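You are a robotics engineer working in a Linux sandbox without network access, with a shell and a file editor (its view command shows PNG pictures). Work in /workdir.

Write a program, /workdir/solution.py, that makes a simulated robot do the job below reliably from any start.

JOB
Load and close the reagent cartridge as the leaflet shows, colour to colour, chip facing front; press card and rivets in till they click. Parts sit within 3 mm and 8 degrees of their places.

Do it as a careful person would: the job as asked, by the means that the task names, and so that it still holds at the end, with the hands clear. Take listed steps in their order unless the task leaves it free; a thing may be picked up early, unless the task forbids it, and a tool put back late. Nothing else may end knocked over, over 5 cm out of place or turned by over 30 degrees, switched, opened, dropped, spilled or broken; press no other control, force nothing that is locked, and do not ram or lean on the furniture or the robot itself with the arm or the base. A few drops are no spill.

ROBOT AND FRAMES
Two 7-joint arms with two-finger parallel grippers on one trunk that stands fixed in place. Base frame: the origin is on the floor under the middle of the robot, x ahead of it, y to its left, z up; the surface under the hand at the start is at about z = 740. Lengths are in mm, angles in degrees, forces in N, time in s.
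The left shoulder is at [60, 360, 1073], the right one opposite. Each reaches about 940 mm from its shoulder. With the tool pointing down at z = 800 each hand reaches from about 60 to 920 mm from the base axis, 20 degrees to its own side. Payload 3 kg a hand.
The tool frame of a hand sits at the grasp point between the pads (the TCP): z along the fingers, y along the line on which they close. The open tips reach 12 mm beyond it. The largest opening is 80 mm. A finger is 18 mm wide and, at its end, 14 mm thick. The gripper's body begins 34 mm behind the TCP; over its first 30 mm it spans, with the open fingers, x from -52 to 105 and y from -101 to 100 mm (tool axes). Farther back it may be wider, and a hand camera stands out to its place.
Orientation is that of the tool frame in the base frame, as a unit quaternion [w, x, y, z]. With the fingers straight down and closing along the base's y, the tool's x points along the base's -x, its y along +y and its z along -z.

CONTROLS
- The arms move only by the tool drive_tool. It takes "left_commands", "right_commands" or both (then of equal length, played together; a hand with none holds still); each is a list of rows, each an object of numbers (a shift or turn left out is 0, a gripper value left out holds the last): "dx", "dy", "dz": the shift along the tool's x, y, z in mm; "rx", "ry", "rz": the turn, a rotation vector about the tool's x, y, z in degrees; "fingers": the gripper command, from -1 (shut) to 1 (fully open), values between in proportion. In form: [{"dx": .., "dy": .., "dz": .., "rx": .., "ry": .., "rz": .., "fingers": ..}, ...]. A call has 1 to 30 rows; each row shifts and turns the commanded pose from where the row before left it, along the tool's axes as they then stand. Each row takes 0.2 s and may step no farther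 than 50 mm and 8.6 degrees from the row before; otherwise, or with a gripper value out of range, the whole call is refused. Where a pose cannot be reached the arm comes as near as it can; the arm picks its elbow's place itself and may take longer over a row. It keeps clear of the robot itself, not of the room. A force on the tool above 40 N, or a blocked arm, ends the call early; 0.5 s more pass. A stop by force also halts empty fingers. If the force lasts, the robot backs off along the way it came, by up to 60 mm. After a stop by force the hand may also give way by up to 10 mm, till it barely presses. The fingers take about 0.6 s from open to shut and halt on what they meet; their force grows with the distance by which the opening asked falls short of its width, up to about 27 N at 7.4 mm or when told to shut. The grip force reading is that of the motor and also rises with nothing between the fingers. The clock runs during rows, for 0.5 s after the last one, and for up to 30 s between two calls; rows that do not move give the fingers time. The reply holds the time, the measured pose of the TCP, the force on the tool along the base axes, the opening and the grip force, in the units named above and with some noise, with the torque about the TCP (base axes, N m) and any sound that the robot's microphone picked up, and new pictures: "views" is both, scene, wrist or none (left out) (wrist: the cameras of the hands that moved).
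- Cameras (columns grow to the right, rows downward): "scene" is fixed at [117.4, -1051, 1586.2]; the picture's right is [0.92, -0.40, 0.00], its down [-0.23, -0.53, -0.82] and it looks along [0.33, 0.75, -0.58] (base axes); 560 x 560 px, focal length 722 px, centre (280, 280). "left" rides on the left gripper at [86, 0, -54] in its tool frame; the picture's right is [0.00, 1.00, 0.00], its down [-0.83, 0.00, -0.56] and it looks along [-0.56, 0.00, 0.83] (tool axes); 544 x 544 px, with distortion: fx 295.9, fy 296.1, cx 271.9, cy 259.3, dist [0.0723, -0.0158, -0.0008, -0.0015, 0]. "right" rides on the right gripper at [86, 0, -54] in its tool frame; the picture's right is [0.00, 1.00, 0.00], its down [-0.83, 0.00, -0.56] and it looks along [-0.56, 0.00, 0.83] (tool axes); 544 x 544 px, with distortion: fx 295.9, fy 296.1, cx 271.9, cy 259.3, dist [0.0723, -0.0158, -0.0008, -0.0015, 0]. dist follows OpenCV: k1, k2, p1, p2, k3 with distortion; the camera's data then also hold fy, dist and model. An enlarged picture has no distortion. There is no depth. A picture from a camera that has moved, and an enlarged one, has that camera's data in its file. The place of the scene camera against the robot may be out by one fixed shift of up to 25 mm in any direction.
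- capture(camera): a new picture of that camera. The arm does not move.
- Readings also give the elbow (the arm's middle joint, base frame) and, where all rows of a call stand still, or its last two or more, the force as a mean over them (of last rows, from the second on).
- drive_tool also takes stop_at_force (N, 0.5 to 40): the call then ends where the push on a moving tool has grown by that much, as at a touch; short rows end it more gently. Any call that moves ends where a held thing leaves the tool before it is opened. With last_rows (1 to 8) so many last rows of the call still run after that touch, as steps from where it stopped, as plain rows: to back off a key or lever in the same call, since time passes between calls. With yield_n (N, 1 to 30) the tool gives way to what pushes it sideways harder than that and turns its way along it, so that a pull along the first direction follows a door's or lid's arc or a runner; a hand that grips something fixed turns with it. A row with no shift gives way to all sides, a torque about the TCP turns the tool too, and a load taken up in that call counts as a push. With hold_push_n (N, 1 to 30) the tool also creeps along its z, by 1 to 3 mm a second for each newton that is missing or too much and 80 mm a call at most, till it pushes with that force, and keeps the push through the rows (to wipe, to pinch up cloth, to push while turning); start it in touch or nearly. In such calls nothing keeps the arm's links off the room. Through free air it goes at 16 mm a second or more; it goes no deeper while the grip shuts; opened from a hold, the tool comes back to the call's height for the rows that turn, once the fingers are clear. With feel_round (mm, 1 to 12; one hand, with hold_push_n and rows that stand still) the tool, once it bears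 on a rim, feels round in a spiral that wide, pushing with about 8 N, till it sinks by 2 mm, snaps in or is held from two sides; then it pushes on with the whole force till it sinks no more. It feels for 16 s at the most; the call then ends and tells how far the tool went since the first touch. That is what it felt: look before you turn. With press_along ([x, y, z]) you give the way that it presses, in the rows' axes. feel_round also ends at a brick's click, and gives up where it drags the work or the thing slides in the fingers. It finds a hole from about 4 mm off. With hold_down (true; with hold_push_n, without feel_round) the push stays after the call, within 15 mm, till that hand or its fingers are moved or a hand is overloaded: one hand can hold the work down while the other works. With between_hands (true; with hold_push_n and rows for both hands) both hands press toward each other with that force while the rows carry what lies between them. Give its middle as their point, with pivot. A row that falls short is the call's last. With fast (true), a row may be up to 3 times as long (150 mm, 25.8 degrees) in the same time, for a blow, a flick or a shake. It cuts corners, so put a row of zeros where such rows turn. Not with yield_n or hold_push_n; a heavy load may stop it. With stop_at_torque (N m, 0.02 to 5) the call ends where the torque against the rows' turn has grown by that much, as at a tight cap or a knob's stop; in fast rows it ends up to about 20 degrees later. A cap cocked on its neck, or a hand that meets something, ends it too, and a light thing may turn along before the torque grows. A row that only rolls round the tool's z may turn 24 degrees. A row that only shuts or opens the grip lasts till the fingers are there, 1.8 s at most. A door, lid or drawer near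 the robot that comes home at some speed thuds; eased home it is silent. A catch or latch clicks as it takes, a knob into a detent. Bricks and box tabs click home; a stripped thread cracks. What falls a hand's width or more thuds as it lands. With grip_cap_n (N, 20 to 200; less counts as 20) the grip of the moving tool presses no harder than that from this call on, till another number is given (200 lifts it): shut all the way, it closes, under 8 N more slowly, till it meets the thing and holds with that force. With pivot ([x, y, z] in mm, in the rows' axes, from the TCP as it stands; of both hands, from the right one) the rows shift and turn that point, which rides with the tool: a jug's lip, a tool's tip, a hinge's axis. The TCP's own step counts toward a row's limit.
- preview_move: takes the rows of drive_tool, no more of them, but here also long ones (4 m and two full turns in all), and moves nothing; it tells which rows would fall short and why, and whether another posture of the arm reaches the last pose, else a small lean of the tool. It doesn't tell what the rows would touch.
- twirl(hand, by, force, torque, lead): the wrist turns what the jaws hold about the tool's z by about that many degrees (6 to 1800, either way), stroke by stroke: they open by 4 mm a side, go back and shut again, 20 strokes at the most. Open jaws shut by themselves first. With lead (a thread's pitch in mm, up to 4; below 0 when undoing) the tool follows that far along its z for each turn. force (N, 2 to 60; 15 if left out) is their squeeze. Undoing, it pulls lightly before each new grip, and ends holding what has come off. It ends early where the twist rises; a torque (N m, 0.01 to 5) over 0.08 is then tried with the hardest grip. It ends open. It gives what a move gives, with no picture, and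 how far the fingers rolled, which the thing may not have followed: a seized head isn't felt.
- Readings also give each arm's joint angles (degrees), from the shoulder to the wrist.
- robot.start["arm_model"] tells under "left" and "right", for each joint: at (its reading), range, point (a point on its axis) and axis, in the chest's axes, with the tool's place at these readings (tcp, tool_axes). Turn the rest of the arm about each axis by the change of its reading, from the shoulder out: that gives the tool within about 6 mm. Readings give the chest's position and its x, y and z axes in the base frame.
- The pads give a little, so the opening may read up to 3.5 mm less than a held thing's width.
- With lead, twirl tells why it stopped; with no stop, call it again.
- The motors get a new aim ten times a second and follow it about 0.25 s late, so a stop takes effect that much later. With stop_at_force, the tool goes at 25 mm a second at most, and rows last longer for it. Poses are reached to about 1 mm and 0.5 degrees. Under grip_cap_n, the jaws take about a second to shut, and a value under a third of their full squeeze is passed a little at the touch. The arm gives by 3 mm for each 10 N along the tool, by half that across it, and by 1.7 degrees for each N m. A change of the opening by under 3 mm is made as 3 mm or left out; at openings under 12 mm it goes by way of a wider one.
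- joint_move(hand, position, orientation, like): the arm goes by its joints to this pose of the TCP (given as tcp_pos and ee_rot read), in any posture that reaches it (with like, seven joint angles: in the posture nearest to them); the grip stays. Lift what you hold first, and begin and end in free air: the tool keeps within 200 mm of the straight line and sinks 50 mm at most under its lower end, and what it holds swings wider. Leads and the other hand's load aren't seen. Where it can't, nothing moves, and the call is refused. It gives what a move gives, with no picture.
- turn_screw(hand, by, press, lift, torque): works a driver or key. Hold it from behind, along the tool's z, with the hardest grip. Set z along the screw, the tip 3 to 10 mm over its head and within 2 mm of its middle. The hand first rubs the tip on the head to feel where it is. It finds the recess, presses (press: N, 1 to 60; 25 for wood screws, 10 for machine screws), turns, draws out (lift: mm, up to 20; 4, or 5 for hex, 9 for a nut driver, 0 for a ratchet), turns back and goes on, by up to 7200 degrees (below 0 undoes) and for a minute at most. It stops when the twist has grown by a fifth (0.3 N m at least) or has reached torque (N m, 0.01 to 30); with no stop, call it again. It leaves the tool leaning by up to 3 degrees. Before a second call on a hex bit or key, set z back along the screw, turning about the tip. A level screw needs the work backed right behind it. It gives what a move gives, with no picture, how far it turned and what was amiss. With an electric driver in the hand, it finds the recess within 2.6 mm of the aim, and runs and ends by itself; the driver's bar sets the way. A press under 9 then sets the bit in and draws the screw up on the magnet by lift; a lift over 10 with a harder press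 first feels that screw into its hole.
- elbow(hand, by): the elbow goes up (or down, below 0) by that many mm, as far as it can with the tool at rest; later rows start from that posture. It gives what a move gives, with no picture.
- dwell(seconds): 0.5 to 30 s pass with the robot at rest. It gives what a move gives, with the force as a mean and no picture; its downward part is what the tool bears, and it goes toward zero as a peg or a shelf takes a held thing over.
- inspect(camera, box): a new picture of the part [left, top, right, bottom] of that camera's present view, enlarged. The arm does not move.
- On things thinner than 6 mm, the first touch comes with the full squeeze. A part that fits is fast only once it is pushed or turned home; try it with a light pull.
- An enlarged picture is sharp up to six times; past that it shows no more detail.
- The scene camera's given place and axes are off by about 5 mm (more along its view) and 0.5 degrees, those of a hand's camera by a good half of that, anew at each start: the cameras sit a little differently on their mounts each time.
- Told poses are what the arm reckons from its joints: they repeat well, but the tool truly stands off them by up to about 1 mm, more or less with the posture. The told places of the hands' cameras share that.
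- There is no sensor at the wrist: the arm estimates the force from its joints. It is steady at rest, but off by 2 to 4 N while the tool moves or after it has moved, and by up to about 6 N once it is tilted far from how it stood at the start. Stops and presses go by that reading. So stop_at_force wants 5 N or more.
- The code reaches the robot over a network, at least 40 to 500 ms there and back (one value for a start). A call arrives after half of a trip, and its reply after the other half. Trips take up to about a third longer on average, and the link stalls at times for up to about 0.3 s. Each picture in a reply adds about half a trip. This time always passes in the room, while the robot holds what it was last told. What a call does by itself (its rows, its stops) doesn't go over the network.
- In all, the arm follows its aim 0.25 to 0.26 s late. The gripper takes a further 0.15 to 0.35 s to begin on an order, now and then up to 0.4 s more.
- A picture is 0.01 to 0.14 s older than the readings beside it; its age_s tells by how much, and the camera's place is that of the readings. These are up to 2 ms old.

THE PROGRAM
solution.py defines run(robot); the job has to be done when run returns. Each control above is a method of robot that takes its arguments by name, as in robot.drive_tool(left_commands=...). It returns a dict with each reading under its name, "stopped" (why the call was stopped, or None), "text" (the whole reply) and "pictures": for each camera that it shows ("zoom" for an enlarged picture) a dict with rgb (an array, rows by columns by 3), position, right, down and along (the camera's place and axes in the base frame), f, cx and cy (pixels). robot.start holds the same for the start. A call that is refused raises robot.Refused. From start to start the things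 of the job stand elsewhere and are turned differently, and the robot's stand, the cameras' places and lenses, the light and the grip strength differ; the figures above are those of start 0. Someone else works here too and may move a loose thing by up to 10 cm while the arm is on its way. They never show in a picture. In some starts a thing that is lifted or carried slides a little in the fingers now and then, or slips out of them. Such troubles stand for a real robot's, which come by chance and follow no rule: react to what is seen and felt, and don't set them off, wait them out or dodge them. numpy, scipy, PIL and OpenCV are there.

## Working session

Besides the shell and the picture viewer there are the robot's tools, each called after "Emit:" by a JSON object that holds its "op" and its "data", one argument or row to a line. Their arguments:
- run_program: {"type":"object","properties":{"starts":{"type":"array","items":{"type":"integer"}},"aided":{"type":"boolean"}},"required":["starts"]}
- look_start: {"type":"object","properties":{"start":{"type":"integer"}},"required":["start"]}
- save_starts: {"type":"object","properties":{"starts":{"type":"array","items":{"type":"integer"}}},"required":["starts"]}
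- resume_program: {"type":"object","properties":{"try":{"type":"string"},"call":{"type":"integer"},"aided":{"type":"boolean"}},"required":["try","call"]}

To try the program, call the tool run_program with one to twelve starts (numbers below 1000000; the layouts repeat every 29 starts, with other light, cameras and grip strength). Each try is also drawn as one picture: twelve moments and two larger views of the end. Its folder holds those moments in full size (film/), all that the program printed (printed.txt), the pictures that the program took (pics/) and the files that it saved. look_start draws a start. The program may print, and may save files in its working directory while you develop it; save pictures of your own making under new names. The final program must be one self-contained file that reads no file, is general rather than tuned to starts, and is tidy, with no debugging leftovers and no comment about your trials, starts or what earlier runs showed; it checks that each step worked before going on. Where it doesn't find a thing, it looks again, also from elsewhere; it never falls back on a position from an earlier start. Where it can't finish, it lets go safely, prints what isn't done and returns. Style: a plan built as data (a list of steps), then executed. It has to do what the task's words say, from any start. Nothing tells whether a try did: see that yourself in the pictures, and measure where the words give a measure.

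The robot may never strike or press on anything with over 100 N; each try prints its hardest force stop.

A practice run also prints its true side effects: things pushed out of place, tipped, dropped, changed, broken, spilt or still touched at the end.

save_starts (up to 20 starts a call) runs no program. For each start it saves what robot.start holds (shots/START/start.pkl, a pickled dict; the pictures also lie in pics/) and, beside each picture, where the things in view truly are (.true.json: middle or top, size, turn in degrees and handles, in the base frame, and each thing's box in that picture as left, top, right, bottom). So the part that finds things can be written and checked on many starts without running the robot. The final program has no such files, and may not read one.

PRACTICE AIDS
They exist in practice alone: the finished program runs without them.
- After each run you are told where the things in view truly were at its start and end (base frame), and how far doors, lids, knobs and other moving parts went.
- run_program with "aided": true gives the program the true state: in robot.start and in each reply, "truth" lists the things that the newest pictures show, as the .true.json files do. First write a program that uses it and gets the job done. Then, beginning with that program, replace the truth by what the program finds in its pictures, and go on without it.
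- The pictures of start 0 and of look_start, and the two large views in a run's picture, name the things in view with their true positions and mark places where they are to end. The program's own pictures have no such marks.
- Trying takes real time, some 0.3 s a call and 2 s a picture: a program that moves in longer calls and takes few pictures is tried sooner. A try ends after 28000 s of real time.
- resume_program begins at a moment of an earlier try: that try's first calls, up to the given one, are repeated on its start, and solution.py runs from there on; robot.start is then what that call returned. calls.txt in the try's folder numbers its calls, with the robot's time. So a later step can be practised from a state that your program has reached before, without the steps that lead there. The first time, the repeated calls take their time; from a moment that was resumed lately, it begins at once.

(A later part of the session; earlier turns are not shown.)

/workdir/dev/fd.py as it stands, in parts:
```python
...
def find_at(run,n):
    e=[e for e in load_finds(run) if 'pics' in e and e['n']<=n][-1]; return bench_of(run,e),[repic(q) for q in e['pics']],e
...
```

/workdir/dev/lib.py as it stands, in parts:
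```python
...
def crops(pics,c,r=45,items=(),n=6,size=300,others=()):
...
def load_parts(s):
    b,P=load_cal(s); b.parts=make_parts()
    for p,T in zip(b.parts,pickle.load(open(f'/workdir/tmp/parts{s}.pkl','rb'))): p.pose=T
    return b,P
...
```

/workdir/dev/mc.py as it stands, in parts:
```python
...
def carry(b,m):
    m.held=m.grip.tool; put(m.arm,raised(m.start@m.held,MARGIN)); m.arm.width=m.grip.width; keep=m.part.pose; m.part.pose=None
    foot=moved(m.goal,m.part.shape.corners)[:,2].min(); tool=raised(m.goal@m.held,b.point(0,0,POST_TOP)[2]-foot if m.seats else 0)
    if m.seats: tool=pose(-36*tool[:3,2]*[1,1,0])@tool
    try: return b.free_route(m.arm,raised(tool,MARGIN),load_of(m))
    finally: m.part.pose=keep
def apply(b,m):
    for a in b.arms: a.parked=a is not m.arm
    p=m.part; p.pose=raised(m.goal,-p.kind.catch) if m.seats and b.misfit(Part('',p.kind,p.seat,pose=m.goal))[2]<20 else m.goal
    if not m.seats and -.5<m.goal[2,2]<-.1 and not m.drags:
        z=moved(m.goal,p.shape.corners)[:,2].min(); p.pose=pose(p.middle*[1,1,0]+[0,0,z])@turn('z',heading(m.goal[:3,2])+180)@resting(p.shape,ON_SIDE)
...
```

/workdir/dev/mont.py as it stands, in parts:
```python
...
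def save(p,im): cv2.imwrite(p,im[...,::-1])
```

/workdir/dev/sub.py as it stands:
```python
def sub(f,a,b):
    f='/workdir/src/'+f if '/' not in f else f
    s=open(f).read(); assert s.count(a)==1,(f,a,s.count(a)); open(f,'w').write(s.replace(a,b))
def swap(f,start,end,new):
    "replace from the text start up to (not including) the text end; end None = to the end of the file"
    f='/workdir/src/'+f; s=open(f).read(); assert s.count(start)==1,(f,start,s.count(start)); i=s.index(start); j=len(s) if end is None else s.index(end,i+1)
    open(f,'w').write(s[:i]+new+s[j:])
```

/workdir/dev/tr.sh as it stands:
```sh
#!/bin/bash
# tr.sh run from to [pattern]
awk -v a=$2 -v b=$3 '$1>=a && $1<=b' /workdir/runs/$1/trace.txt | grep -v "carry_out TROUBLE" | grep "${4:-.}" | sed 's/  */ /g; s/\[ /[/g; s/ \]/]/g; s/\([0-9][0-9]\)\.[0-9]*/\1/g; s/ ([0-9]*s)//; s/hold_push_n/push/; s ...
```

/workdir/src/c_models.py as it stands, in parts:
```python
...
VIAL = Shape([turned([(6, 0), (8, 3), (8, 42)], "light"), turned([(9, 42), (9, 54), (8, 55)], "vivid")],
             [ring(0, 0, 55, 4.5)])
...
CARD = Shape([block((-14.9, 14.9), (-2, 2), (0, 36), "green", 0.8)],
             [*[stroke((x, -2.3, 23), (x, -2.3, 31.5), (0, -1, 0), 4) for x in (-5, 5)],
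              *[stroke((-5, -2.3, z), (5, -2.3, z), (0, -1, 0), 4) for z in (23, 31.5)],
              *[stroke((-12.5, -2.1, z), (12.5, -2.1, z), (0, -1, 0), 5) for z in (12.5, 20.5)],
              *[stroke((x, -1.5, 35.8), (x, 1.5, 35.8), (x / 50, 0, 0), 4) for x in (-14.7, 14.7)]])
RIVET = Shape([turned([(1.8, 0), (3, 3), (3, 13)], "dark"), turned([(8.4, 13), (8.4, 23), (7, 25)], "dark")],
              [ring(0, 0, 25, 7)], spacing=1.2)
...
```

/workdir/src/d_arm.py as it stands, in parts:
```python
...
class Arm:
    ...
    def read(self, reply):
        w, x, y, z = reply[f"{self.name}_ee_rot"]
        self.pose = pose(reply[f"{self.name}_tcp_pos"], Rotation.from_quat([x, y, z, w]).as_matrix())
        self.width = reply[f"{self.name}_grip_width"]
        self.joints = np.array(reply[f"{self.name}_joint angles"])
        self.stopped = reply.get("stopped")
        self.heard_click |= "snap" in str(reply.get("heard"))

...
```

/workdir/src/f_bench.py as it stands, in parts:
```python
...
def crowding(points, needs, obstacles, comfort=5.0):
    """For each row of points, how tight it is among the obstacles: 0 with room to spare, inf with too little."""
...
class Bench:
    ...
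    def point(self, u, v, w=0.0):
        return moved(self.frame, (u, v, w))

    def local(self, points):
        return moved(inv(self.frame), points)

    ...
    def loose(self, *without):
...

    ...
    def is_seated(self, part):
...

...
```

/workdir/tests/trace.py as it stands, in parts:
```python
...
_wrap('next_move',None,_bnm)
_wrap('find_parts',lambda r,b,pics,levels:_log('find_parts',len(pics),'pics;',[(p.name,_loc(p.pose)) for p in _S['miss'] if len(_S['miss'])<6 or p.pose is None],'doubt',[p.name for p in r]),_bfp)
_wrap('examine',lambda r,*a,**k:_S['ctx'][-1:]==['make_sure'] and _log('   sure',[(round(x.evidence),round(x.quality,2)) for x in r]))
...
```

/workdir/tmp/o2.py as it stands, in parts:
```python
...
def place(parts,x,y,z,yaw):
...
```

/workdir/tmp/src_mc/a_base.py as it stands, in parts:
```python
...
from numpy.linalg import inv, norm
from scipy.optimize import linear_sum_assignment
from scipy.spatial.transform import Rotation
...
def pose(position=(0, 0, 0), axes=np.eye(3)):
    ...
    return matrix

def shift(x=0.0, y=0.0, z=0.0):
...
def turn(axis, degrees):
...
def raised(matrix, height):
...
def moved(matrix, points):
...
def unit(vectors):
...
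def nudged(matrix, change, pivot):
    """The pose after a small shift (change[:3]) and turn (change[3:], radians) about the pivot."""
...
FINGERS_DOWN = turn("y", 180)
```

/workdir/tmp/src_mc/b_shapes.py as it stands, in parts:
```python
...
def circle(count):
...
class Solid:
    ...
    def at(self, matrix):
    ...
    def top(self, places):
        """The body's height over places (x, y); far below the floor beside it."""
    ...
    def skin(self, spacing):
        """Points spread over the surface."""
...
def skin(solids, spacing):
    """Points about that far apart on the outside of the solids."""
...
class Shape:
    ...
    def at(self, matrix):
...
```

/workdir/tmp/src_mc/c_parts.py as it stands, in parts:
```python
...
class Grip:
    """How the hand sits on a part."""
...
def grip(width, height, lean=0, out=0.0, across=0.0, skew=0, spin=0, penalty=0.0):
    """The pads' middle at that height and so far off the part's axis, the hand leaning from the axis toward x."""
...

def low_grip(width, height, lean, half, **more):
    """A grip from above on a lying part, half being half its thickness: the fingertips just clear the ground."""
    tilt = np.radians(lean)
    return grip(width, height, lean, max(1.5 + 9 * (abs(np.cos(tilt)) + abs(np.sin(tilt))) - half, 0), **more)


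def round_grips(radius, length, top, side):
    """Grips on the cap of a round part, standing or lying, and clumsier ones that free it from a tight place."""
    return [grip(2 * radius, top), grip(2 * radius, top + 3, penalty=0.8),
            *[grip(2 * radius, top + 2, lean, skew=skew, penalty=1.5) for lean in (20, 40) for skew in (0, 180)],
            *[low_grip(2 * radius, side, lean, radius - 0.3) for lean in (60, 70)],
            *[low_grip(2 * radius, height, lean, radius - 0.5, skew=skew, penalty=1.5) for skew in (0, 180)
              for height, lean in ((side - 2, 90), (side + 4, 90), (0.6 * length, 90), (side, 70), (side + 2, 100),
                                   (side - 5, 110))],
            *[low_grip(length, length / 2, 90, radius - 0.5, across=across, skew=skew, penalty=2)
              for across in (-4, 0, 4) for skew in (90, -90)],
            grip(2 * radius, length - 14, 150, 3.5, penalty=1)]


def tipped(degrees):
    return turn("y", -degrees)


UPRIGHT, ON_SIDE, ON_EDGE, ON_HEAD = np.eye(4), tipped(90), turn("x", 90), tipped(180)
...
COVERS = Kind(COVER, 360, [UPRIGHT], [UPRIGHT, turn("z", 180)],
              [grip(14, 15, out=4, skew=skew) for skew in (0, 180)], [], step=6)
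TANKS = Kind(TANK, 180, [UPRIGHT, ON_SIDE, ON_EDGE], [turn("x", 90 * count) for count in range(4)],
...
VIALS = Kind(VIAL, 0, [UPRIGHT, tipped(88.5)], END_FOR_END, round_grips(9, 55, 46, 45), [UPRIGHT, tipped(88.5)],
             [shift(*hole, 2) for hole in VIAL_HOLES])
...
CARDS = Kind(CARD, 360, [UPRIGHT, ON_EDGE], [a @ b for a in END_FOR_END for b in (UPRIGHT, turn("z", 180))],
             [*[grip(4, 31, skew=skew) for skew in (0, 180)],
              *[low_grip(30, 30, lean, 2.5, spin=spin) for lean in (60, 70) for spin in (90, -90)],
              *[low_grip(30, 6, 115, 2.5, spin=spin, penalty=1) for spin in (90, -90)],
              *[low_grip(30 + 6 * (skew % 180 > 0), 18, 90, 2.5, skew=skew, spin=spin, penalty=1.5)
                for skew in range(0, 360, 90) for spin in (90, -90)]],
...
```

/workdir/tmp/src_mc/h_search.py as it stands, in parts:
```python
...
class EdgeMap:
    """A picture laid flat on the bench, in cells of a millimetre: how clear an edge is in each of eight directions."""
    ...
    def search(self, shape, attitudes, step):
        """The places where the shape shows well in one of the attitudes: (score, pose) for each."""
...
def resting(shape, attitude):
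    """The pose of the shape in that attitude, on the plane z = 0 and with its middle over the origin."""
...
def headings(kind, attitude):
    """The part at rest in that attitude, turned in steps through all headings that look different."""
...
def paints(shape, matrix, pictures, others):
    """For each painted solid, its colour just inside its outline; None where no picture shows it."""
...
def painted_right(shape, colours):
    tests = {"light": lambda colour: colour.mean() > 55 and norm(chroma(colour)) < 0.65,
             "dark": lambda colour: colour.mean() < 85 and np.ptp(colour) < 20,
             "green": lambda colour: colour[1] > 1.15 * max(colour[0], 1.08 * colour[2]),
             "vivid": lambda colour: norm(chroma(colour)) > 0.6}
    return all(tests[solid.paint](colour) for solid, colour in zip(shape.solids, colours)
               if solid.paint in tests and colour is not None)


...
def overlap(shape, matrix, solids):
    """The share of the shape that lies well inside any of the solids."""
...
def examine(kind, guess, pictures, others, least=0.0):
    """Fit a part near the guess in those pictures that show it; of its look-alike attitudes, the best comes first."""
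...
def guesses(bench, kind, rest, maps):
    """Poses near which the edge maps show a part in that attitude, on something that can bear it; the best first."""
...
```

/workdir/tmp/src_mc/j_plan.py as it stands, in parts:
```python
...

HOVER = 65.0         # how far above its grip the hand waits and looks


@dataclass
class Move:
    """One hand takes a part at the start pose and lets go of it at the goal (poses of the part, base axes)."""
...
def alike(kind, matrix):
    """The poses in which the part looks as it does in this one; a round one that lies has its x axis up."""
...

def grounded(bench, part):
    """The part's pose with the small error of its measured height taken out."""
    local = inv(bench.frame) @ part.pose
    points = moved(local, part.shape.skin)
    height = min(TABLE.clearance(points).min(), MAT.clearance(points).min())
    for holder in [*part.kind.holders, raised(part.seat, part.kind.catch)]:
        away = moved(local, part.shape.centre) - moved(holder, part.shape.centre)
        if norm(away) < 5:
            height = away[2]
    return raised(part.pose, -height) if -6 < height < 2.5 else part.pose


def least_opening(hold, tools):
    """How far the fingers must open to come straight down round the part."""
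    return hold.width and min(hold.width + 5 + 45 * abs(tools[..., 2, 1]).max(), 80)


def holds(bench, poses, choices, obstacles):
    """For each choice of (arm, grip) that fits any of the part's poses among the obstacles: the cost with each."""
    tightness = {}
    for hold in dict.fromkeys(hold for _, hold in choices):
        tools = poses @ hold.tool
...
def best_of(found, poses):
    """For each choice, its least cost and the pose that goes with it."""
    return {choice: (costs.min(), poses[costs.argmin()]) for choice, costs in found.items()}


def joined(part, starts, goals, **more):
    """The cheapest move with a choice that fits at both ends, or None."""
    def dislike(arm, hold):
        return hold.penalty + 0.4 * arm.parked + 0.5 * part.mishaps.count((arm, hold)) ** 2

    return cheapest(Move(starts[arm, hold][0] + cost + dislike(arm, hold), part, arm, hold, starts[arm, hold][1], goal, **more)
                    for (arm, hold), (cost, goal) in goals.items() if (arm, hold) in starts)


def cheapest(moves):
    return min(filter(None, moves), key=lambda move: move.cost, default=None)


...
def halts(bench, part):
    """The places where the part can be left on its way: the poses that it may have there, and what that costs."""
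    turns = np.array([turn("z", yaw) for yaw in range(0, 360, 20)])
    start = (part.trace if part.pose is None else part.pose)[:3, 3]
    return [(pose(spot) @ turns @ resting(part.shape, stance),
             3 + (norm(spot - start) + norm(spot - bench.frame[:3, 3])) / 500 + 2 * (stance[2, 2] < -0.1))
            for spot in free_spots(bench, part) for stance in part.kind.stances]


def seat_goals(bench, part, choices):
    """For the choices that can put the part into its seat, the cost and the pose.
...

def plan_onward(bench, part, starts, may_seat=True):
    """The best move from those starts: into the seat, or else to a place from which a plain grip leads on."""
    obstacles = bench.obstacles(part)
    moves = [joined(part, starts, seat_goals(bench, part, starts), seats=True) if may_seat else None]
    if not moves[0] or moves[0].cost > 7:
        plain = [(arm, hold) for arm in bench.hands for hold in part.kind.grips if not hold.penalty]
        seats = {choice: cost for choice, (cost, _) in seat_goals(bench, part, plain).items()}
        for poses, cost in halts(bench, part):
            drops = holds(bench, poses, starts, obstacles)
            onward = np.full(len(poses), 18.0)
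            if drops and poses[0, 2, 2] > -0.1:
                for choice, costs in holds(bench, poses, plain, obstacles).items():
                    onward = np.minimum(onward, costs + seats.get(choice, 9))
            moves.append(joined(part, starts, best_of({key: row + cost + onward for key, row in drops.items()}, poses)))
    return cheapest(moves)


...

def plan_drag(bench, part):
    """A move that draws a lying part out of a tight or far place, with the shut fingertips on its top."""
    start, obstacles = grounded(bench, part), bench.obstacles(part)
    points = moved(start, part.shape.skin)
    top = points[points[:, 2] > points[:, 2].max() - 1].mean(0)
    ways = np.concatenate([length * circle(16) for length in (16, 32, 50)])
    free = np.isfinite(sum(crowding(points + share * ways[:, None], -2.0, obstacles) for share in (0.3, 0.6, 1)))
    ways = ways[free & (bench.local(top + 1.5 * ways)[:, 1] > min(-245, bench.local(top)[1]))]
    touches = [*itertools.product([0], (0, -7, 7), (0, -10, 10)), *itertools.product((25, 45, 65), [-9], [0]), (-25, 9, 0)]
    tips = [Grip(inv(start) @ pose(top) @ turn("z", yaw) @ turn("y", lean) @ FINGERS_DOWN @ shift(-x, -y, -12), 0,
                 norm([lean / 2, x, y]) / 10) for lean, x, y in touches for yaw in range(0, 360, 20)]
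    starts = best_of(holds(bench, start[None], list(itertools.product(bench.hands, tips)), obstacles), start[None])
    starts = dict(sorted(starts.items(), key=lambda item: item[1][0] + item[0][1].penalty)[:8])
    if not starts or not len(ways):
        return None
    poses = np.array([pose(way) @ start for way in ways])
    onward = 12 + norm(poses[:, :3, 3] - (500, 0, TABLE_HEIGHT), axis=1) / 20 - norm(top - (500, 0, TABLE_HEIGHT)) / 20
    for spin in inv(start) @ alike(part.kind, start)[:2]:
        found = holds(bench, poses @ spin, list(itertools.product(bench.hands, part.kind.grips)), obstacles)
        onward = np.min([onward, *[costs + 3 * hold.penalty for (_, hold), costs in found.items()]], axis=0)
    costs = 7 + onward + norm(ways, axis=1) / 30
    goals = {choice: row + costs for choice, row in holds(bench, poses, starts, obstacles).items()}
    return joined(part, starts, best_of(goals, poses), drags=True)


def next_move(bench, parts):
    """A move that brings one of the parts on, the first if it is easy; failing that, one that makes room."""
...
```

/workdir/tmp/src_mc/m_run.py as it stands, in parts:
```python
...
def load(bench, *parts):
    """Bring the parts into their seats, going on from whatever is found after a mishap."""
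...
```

View /workdir/tmp/a.png

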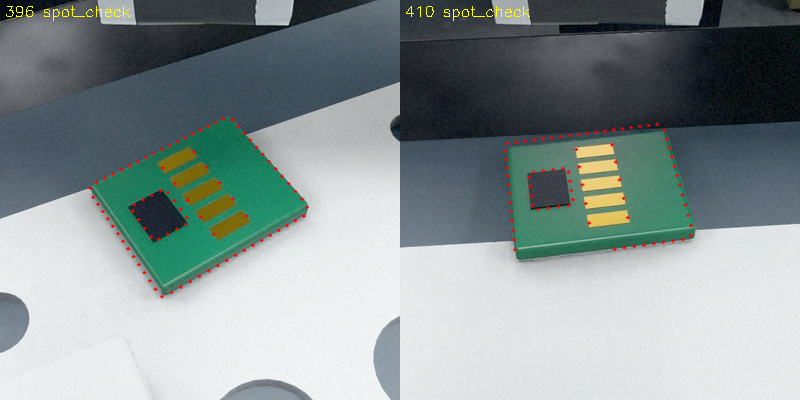

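```bash
cd /workdir && cat > tmp/e.py <<'E'
exec(open('/workdir/dev/sub.py').read())
sub('a_base.py','import linear_sum_assignment','import linear_sum_assignment, linprog')
swap('c_parts.py','def low_grip(','def tipped(','''def low_grip(width, height, lean, half, **more):
    """A grip from above on a lying part, the fingertips staying just short of that far below its axis."""
    tilt = np.radians(lean)
    return grip(width, height, lean, max(1.5 + 9 * (abs(np.cos(tilt)) + abs(np.sin(tilt))) - half, 0), **more)


def round_grips(radius, length, top, side):
    """Grips on the cap of a round part, standing or lying, and clumsier ones that free it from a tight place."""
    width, depths = 2 * radius, ((radius - 0.5, 1.5), (radius - 4, 3))
    along = ((side - 2, 90), (side + 4, 90), (0.6 * length, 90), (side, 70), (side + 2, 100), (side - 5, 110))
    return [grip(width, top), grip(width, top + 3, penalty=1),
            *[grip(width, top + 2, lean, skew=skew, penalty=1.5) for lean in (20, 40) for skew in (0, 180)],
            *[low_grip(width, side, lean, radius - 0.3) for lean in (60, 70)],
            low_grip(width, side, 48, radius - 0.3, skew=180, penalty=0.9),
            *[low_grip(width, height, lean, depth, skew=skew, penalty=penalty)
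              for depth, penalty in depths for skew in (0, 180) for height, lean in along],
            *[low_grip(length, length / 2, 90, depth, across=across, skew=skew, penalty=penalty + 0.5)
              for depth, penalty in depths for across in (-4, 0, 4) for skew in (90, -90)],
            grip(width, length - 14, 150, 3.5, penalty=1)]


'''.replace('half','depth'))
sub('c_parts.py','[grip(14, 15, out=4, skew=skew) for skew in (0, 180)], [], step=6)','''[*[grip(14, 15, out=4, skew=skew) for skew in (0, 180)],
               *[grip(52, 15, out=18.5, skew=skew, penalty=1) for skew in (90, -90)]], [], step=6)''')
sub('c_parts.py','''              *[low_grip(30, 6, 115, 2.5, spin=spin, penalty=1) for spin in (90, -90)],
''','''              *[low_grip(30, 30, 48, 2.5, skew=180, spin=spin, penalty=0.9) for spin in (90, -90)],
              *[low_grip(30, 6, lean, 2.5, skew=skew, spin=spin, penalty=3)
                for lean, skew in ((115, 180), (132, 0)) for spin in (90, -90)],
''')
swap('j_plan.py','def grounded(bench, part):','def least_opening(','''def grounded(bench, part):
    """The part's pose, settled on what bears it, which takes the small errors out of its measured height and tilt."""
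    shape = part.shape
    for holder in [*part.kind.holders, raised(part.seat, part.kind.catch)]:
        away = bench.local(part.middle) - moved(holder, shape.centre)
        if norm(away) < 5:
            return raised(part.pose, -away[2])
    middle = moved(part.pose, shape.skin.mean(0))
    levers = moved(part.pose, np.r_[shape.skin, shape.corners]) - middle
    points = middle + levers - 1.5 * unit(levers * [1, 1, 0])
    tops = np.array([solid.top(points[:, :2]) for solid in bench.obstacles(part)])
    gaps = points[:, 2] - np.where(tops < points[:, 2] + 4.5, tops, 0).max(0, initial=0)
    for sway in (0.12, 0):
        rest = linprog([1, 0, 0], np.c_[-np.ones(len(gaps)), -levers[:, 1], levers[:, 0]], gaps,
                       bounds=[(-4, 5), (-sway, sway), (-sway, sway)])
        if rest.success and rest.x[0] > -3.9 and abs(rest.x[1:]).max() < 0.11:
            return nudged(part.pose, np.r_[0, 0, rest.x, 0], middle)
    return part.pose


''')
swap('j_plan.py','def joined(part','def cheapest(','''def dislike(part, arm, hold):
    return hold.penalty + 0.4 * arm.parked + 0.5 * part.mishaps.count((arm, hold)) ** 2


def joined(part, starts, goals, **more):
    """The cheapest move with a choice that fits at both ends, or None."""
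    return cheapest(Move(starts[choice][0] + cost + dislike(part, *choice), part, *choice, starts[choice][1], goal, **more)
                    for choice, (cost, goal) in goals.items() if choice in starts)


''')
swap('j_plan.py','def plan_onward(','def plan_drag(','''def all_choices(bench, part):
    return list(itertools.product(bench.hands, part.kind.grips))


def plan_onward(bench, part, starts, may_seat=True, must_gain=False):
    """The best move from those starts: into the seat, or else to a place from which the next grip leads on."""
    moves = [joined(part, starts, seat_goals(bench, part, starts), seats=True) if may_seat else None]
    if moves[0] and moves[0].cost < 7:
        return moves[0]
    obstacles, choices = bench.obstacles(part), all_choices(bench, part)
    remaining = {(arm, hold): ONE_HALT for arm, hold in choices if hold.penalty < 1}
    remaining.update({choice: cost for choice, (cost, _) in seat_goals(bench, part, choices).items()})
    present = min(cost + dislike(part, *choice) + remaining.get(choice, 2 * ONE_HALT) for choice, (cost, _) in starts.items())
    for poses, cost in halts(bench, part):
        drops, topples = holds(bench, poses, starts, obstacles), poses[0, 2, 2] < -0.1
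        onward = np.full(len(poses), (1.5 if topples else 3) * ONE_HALT)
        if drops and not topples:
            for choice, costs in holds(bench, poses, remaining, obstacles).items():
                onward = np.minimum(onward, costs + choice[1].penalty + remaining[choice])
        if must_gain:
            onward[onward > present - 3] = np.inf
        moves.append(joined(part, starts, best_of({choice: row + cost + onward for choice, row in drops.items()}, poses)))
    return cheapest(moves)


def starts_for(bench, part, *without):
    """The ways to take the part where it is, were those other parts gone."""
    poses = alike(part.kind, grounded(bench, part))
    obstacles = bench.obstacles(part, *without) + part.shape.at(poses[0])
    return best_of(holds(bench, poses, all_choices(bench, part), obstacles), poses)


def plan_move(bench, part, may_seat=True):
    starts = starts_for(bench, part)
    return plan_onward(bench, part, starts, may_seat, must_gain=may_seat) if starts else None


def plan_room(bench, part):
    """A move that takes away a neighbour for which the fingers cannot get at the part."""
    near = [other for other in bench.parts
            if other is not part and other.kind.stances and other.pose is not None and not bench.is_seated(other)]
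    near = sorted(near, key=lambda other: norm(other.middle - part.middle))[:5]
    for count in range(len(near) + 1):
        if starts_for(bench, part, *near[:count]):
            return plan_move(bench, near[count - 1], may_seat=False) if count else None
    return None


''')
sub('j_plan.py','''the hand waits and looks
''','''the hand waits and looks
ONE_HALT = 10.0      # about what it costs to set a part down and take it anew
''')
sub('j_plan.py','''    return {choice: (costs.min(), poses[costs.argmin()]) for choice, costs in found.items()}''','''    return {choice: (costs.min(), poses[costs.argmin()]) for choice, costs in found.items() if costs.min() < np.inf}''')
sub('j_plan.py',' / 500 + 2 * (stance[2, 2] < -0.1))',' / 500)')
sub('j_plan.py','''    ways = np.concatenate([length * circle(16) for length in (16, 32, 50)])
    free = np.isfinite(sum(crowding(points + share * ways[:, None], -2.0, obstacles) for share in (0.3, 0.6, 1)))
''','''    ways = np.concatenate([length * circle(16) @ bench.frame[:3, :3].T for length in (16, 32, 50, 80)])
    free = np.isfinite(sum(crowding(points + share * ways[:, None], -2.0, obstacles) for share in (0.25, 0.5, 0.75, 1)))
''')
sub('j_plan.py','if not starts or not len(ways):','if not starts or not len(ways) or np.ptp(points[:, 2]) > 40:')
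sub('j_plan.py','list(itertools.product(bench.hands, part.kind.grips)), obstacles)\n        onward','all_choices(bench, part), obstacles)\n        onward')
E
python3 tmp/e.py; cat > dev/mcr.py <<'E'
"replay the failed (or all of a kind) drops of tmp/mc.pkl"
exec(open('/workdir/dev/mc.py').read().split("if __name__")[0])
D=[r for r in pickle.load(open('/workdir/tmp/mc.pkl','rb')) if r[0]=='drop']
def st(r):
    b,P=load_parts(r[1])
    for q,T in zip(b.parts,r[8]): q.pose=T
    return b,[q for q in b.parts if q.name==r[2]][0]
def redo(i):
    b,p=st(D[i]); steps=''; res='loop'; t=time.time()
    for _ in range(7):
        try: mm=next_move(b,[p]); mm.drags or carry(b,mm)
        except Trouble as e: res=str(e)[:7]; break
        steps+='d' if mm.drags else 'S' if mm.seats else 'h' if mm.part is p else 'o'; apply(b,mm)
        if b.is_seated(p): res=''; break
    return '%d %s %s%s'%(i,p.name.split()[-1],steps,res and ' !'+res)
if __name__=='__main__':
    with Pool(2) as pool: print('; '.join(pool.map(redo,[i for i,r in enumerate(D) if r[3]!='ok']+[i for i,r in enumerate(D) if r[2]=='cover'][:5],1)))
E
OMP_NUM_THREADS=1 OPENBLAS_NUM_THREADS=1 timeout 570 python3 dev/mcr.py; grep -h "find_parts.*None" runs/025_*/trace.txt /dev/null -H | sed 's/runs.025_start//; s/.trace.txt://; s/find_parts//; s/doubt.*//; s/  */ /g' | tr -d "'" | cut -c1-70 | tr '\n' '|'
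```

```text
3 vial dhS; 24 vial dhS; 26 vial S; 60 card hdddddd !loop; 111 vial ddhS; 121 card hdddddd !loop; 122 tube hhS; 128 vial ohS; 154 vial hhS; 172 card ddddddd !loop; 226 card ddddddd !loop; 244 vial dhS; 292 tube hS; 302 card ddddddd !loop; 320 vial hS; 364 rivet  !no grip; 374 card hdddddd !loop; 379 vial dhS; 380 vial ddddddd !loop; 438 card ddddddd !loop; 478 tube dhS; 493 card ddddddd !loop; 6 cover S; 30 cover S; 62 cover S; 85 cover S; 137 cover S
13 76 24 pics; [(yellow vial, None)] |6 72 24 pics; [(back right rivet, None)] |6 377 2 pics; [(chip card, None)] |6 417 2 pics; [(chip card, None)] |
```

```bash
cd /workdir && cat > tmp/t.py <<'E'
__name__='x'; exec(open('/workdir/dev/mcr.py').read())
b,p=st(D[60]); why(b,p,raised(b.frame@p.seat,4.5),(6,7))
T=b.frame@shift(-400,-100,-8)@turn('z',20)@resting(CARD,inv(ON_EDGE)); why(b,p,T,(6,7))
b,p=st(D[380]); print(b.local(b.leaflet[:3,3]),[(q.name,b.local(q.middle).round()) for q in b.parts if q.pose is not None and norm(q.middle-p.middle)<110])
for i in range(4):
    m=next_move(b,[p]); apply(b,m); print(round(m.cost,1),b.local(p.middle).round(),len(starts_for(b,p)))
b,p=st(D[364]); print(b.local(p.middle), b.frame[:3,3],[a.name for a in b.hands])
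for n in (377,417):
    b,pics,e=find_at('025_start6',n); tr=[c for _,l in e['truth'] for nm,c in l if 'card' in nm]; print(n,[b.local(c).round() for c in tr],b.local(b.parts[11].trace[:3,3]).round())
E
OMP_NUM_THREADS=1 python3 tmp/t.py
```

```text
g6 -3.4@[-26 14 54] ; g7 6.1@[54 0 17] [([64, 86, -34, 32, -8, 59, 77], (inf)), ([-18, 38, 10, 145, -2, -33, -8], (inf))]
g7 0.2@[ 0 88 -24] [([26, 66, 7, 62, 23, 83, 39], (0.2)), ([27, 64, 2, 64, 6, 94, 9], (0.1))]
[ 94.03 124.21  -7.46] [('yellow vial', array([110., 110.,   1.]))]
18.5 [104.  96.   1.] 0
18.6 [88. 96.  1.] 0
18.8 [72. 96.  1.] 0
19.0 [56. 96.  1.] 0
[147.7   -8.12   8.61] [668.61 -33.7  748.31] ['left', 'right']
377 [array([ -33., -179.,    6.]), array([ -33., -179.,    6.])] [ -20. -176.   23.]
417 [array([ -56., -204.,    4.]), array([ -56., -204.,    4.])] [ -41. -230.    3.]
```

```bash
cd /workdir && cat > tmp/e.py <<'E'
exec(open('/workdir/dev/sub.py').read())
sub('c_parts.py','low_grip(30, 30, 48, 2.5, skew=180','low_grip(30, 32, 42, 2.5, skew=180')
sub('j_plan.py','for length in (16, 32, 50, 80)])','for length in (16, 32, 50, 80, 130)])')
sub('j_plan.py','for share in (0.25, 0.5, 0.75, 1)))','for share in np.arange(1, 6) / 5))')
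sub('j_plan.py','''    tips = [Grip(inv(start) @ pose(top) @ turn("z", yaw) @ turn("y", lean) @ FINGERS_DOWN @ shift(-x, -y, -12), 0,
                 norm([lean / 2, x, y]) / 10) for lean, x, y in touches for yaw in range(0, 360, 20)]
''','''    spot = inv(start) @ pose(top, bench.frame[:3, :3])
    tips = [Grip(spot @ turn("z", yaw) @ turn("y", lean) @ FINGERS_DOWN @ shift(-x, -y, -12), 0, norm([lean / 2, x, y]) / 10)
            for lean, x, y in touches for yaw in np.arange(0, 360, 22.5)]
''')
E
python3 tmp/e.py; OMP_NUM_THREADS=1 OPENBLAS_NUM_THREADS=1 timeout 500 python3 dev/mcr.py; cat > tmp/t.py <<'E'
exec(open('/workdir/dev/lib.py').read())
ims=[]
for n,c in ((377,(-33,-179,6)),(417,(-56,-204,4))):
    b,pics,e=find_at('025_start6',n); c=b.point(*c); maps=[EdgeMap(p,b.frame[2,3]-4) for p in pics]
    for m in maps:
        pk=[(s,g) for s,g in m.search(CARD,headings(CARDS,ON_EDGE),2) if norm(moved(g,CARD.centre)-c)<15]
        for s,g in pk: print(n,round(s,2),paints(CARD,g,[m.picture],[]),end=' ')
    G=[g for g in guesses(b,CARDS,ON_EDGE,maps) if norm(moved(g,CARD.centre)-c)<15]
    print([(round(f.quality,2),f.shown,b.local(moved(f.pose,CARD.centre)).round(1),overlap(CARD,f.pose,b.loose())) for f in [examine(CARDS,g,pics,b.obstacles())[0] for g in G]])
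b,pics,e=find_at('025_start13',76); print([b.local(c).round() for _,l in e['truth'] for nm,c in l if 'yellow' in nm][:1])
E
OMP_NUM_THREADS=1 python3 tmp/t.py; bash dev/tr.sh 025_start13 70 160 find_parts;  bash dev/tr.sh 025_start6 70 160 find_parts
```

```text
3 vial dhS; 24 vial dhS; 26 vial S; 60 card hdddddd !loop; 111 vial doohhS; 121 card hdddddd !loop; 122 tube hhS; 128 vial ohS; 154 vial hhS; 172 card ddddddd !loop; 226 card ddddddd !loop; 244 vial dhS; 292 tube hS; 302 card ddddddd !loop; 320 vial hS; 364 rivet  !no grip; 374 card hdddddd !loop; 379 vial dhS; 380 vial ddddddd !loop; 438 card ddddddd !loop; 478 tube dhS; 493 card ddddddd !loop; 6 cover S; 30 cover S; 62 cover S; 85 cover S; 137 cover S
377 0.9 [array([ 57., 133.,  96.])] 377 0.5 [array([209., 213., 179.])] 377 0.87 [array([126. , 160. , 143.5])] [(0.71, array([1.  , 0.99]), array([ -33.9, -179.7,    5.6]), np.float64(0.0196078431372549))]
417 0.85 [array([ 35., 122.,  85.])] 417 0.97 [array([167.5, 209. , 192. ])] 417 0.56 [array([114. , 127. , 137.5])] [(0.73, array([1., 1.]), array([ -56.8, -204.3,    3.4]), np.float64(0.0))]
[array([157.,  10.,  27.])]
 76 find_parts 24 pics; [(yellow vial, None)] doubt [cream tank]
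 131 find_parts 24 pics; [(yellow vial, [157 10 0.7] t0.2)] doubt []
 160 find_parts 2 pics; [(black tank, [-173 -24 -1.5] t0.4)] doubt []
 72 find_parts 24 pics; [(back right rivet, None)] doubt []
 123 find_parts 24 pics; [(back right rivet, [-326 -142 8.4] t90)] doubt []
```

```bash
cd /workdir && cat > tmp/e.py <<'E'
exec(open('/workdir/dev/sub.py').read())
sub('h_search.py','colour[1] > 1.15 * max(colour[0], 1.08 * colour[2]),','10 < colour[1] - colour[0] < 4 * (colour[1] - colour[2] - 2),')
E
python3 tmp/e.py; cat > tmp/t.py <<'E'
__name__='x'; exec(open('/workdir/dev/mcr.py').read())
b,p=st(D[60]); why(b,p,raised(b.frame@p.seat,4.5),(6,7))
T=b.frame@shift(-400,-100,-8)@turn('z',20)@resting(CARD,inv(ON_EDGE)); why(b,p,T,(6,7))
b,p=st(D[364]); T=grounded(b,p); pts=moved(T,RIVET.skin); W=16*circle(16)@b.frame[:3,:3].T; print(crowding(pts+W[:,None],-2.,b.obstacles(p)).round(1))
b,pics,e=find_at('025_start13',76); c=b.point(157,10,27); f=examine(VIALS,b.frame@shift(157,10,0),pics,b.obstacles()); print([(round(x.quality,2),x.shown) for x in f],paints(VIAL,f[0].pose,pics,b.obstacles()))
im=crops(pics,c,50,[(VIAL,f[0].pose)],n=4,size=250)
b,pics,e=find_at('025_start6',72); im+=crops(pics,b.point(-326,-138,8),40,n=2,size=250)
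save('/workdir/tmp/a.png',np.hstack(im))
E
OMP_NUM_THREADS=1 python3 tmp/t.py
```

```text
g6 -1.1@[-26 14 54] ; g7 8.1@[54 0 17] [([72, 70, -27, 61, -10, 43, 74], (inf)), ([-16, 35, 9, 144, -1, -33, -7], (inf))]
g7 0.2@[ 0 88 -24] [([24, 73, 8, 51, 25, 92, 39], (1.2)), ([27, 73, 2, 48, 6, 106, 10], (1.4))]
[0.4 0.4 0.4 0.4 0.4 inf inf inf inf inf inf inf inf 0.4 0.4 0.4]
[(0.74, array([0.47, 0.17, 0.19, 1.  , 1.  , 0.54, 1.  ])), (0.4, array([0.64, 0.26, 0.36, 1.  , 1.  , 0.53, 1.02]))] [array([ 94., 106.,  58.]), array([227., 196.,  82.])]
```

View /workdir/tmp/a.png

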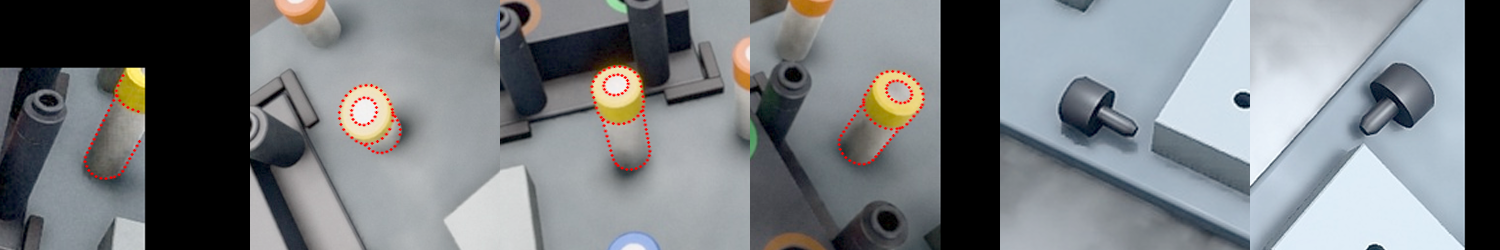

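```bash
cd /workdir && ls && wc -l src/*.py && cat dev/build.py
```

```text
dev
pics
runs
shots
solution.py
src
start0
tests
tmp
    80 src/a_base.py
   187 src/b_shapes.py
    89 src/c_models.py
   131 src/c_parts.py
   220 src/d_arm.py
   170 src/e_vision.py
   193 src/f_bench.py
   142 src/g_setup.py
   208 src/h_search.py
    96 src/i_watch.py
   221 src/j_plan.py
   209 src/k_handle.py
    95 src/m_run.py
  2041 total
"build.py [tail.py]: concatenate src (and a dev tail) into solution.py"
import sys,glob
src=''.join(open(f).read() for f in sorted(glob.glob('/workdir/src/*.py')))
for t in sys.argv[1:]: src+='\n\n'+open(t).read()
open('/workdir/solution.py','w').write(src); compile(src,'s','exec'); print(len(src.splitlines()),'lines')
```

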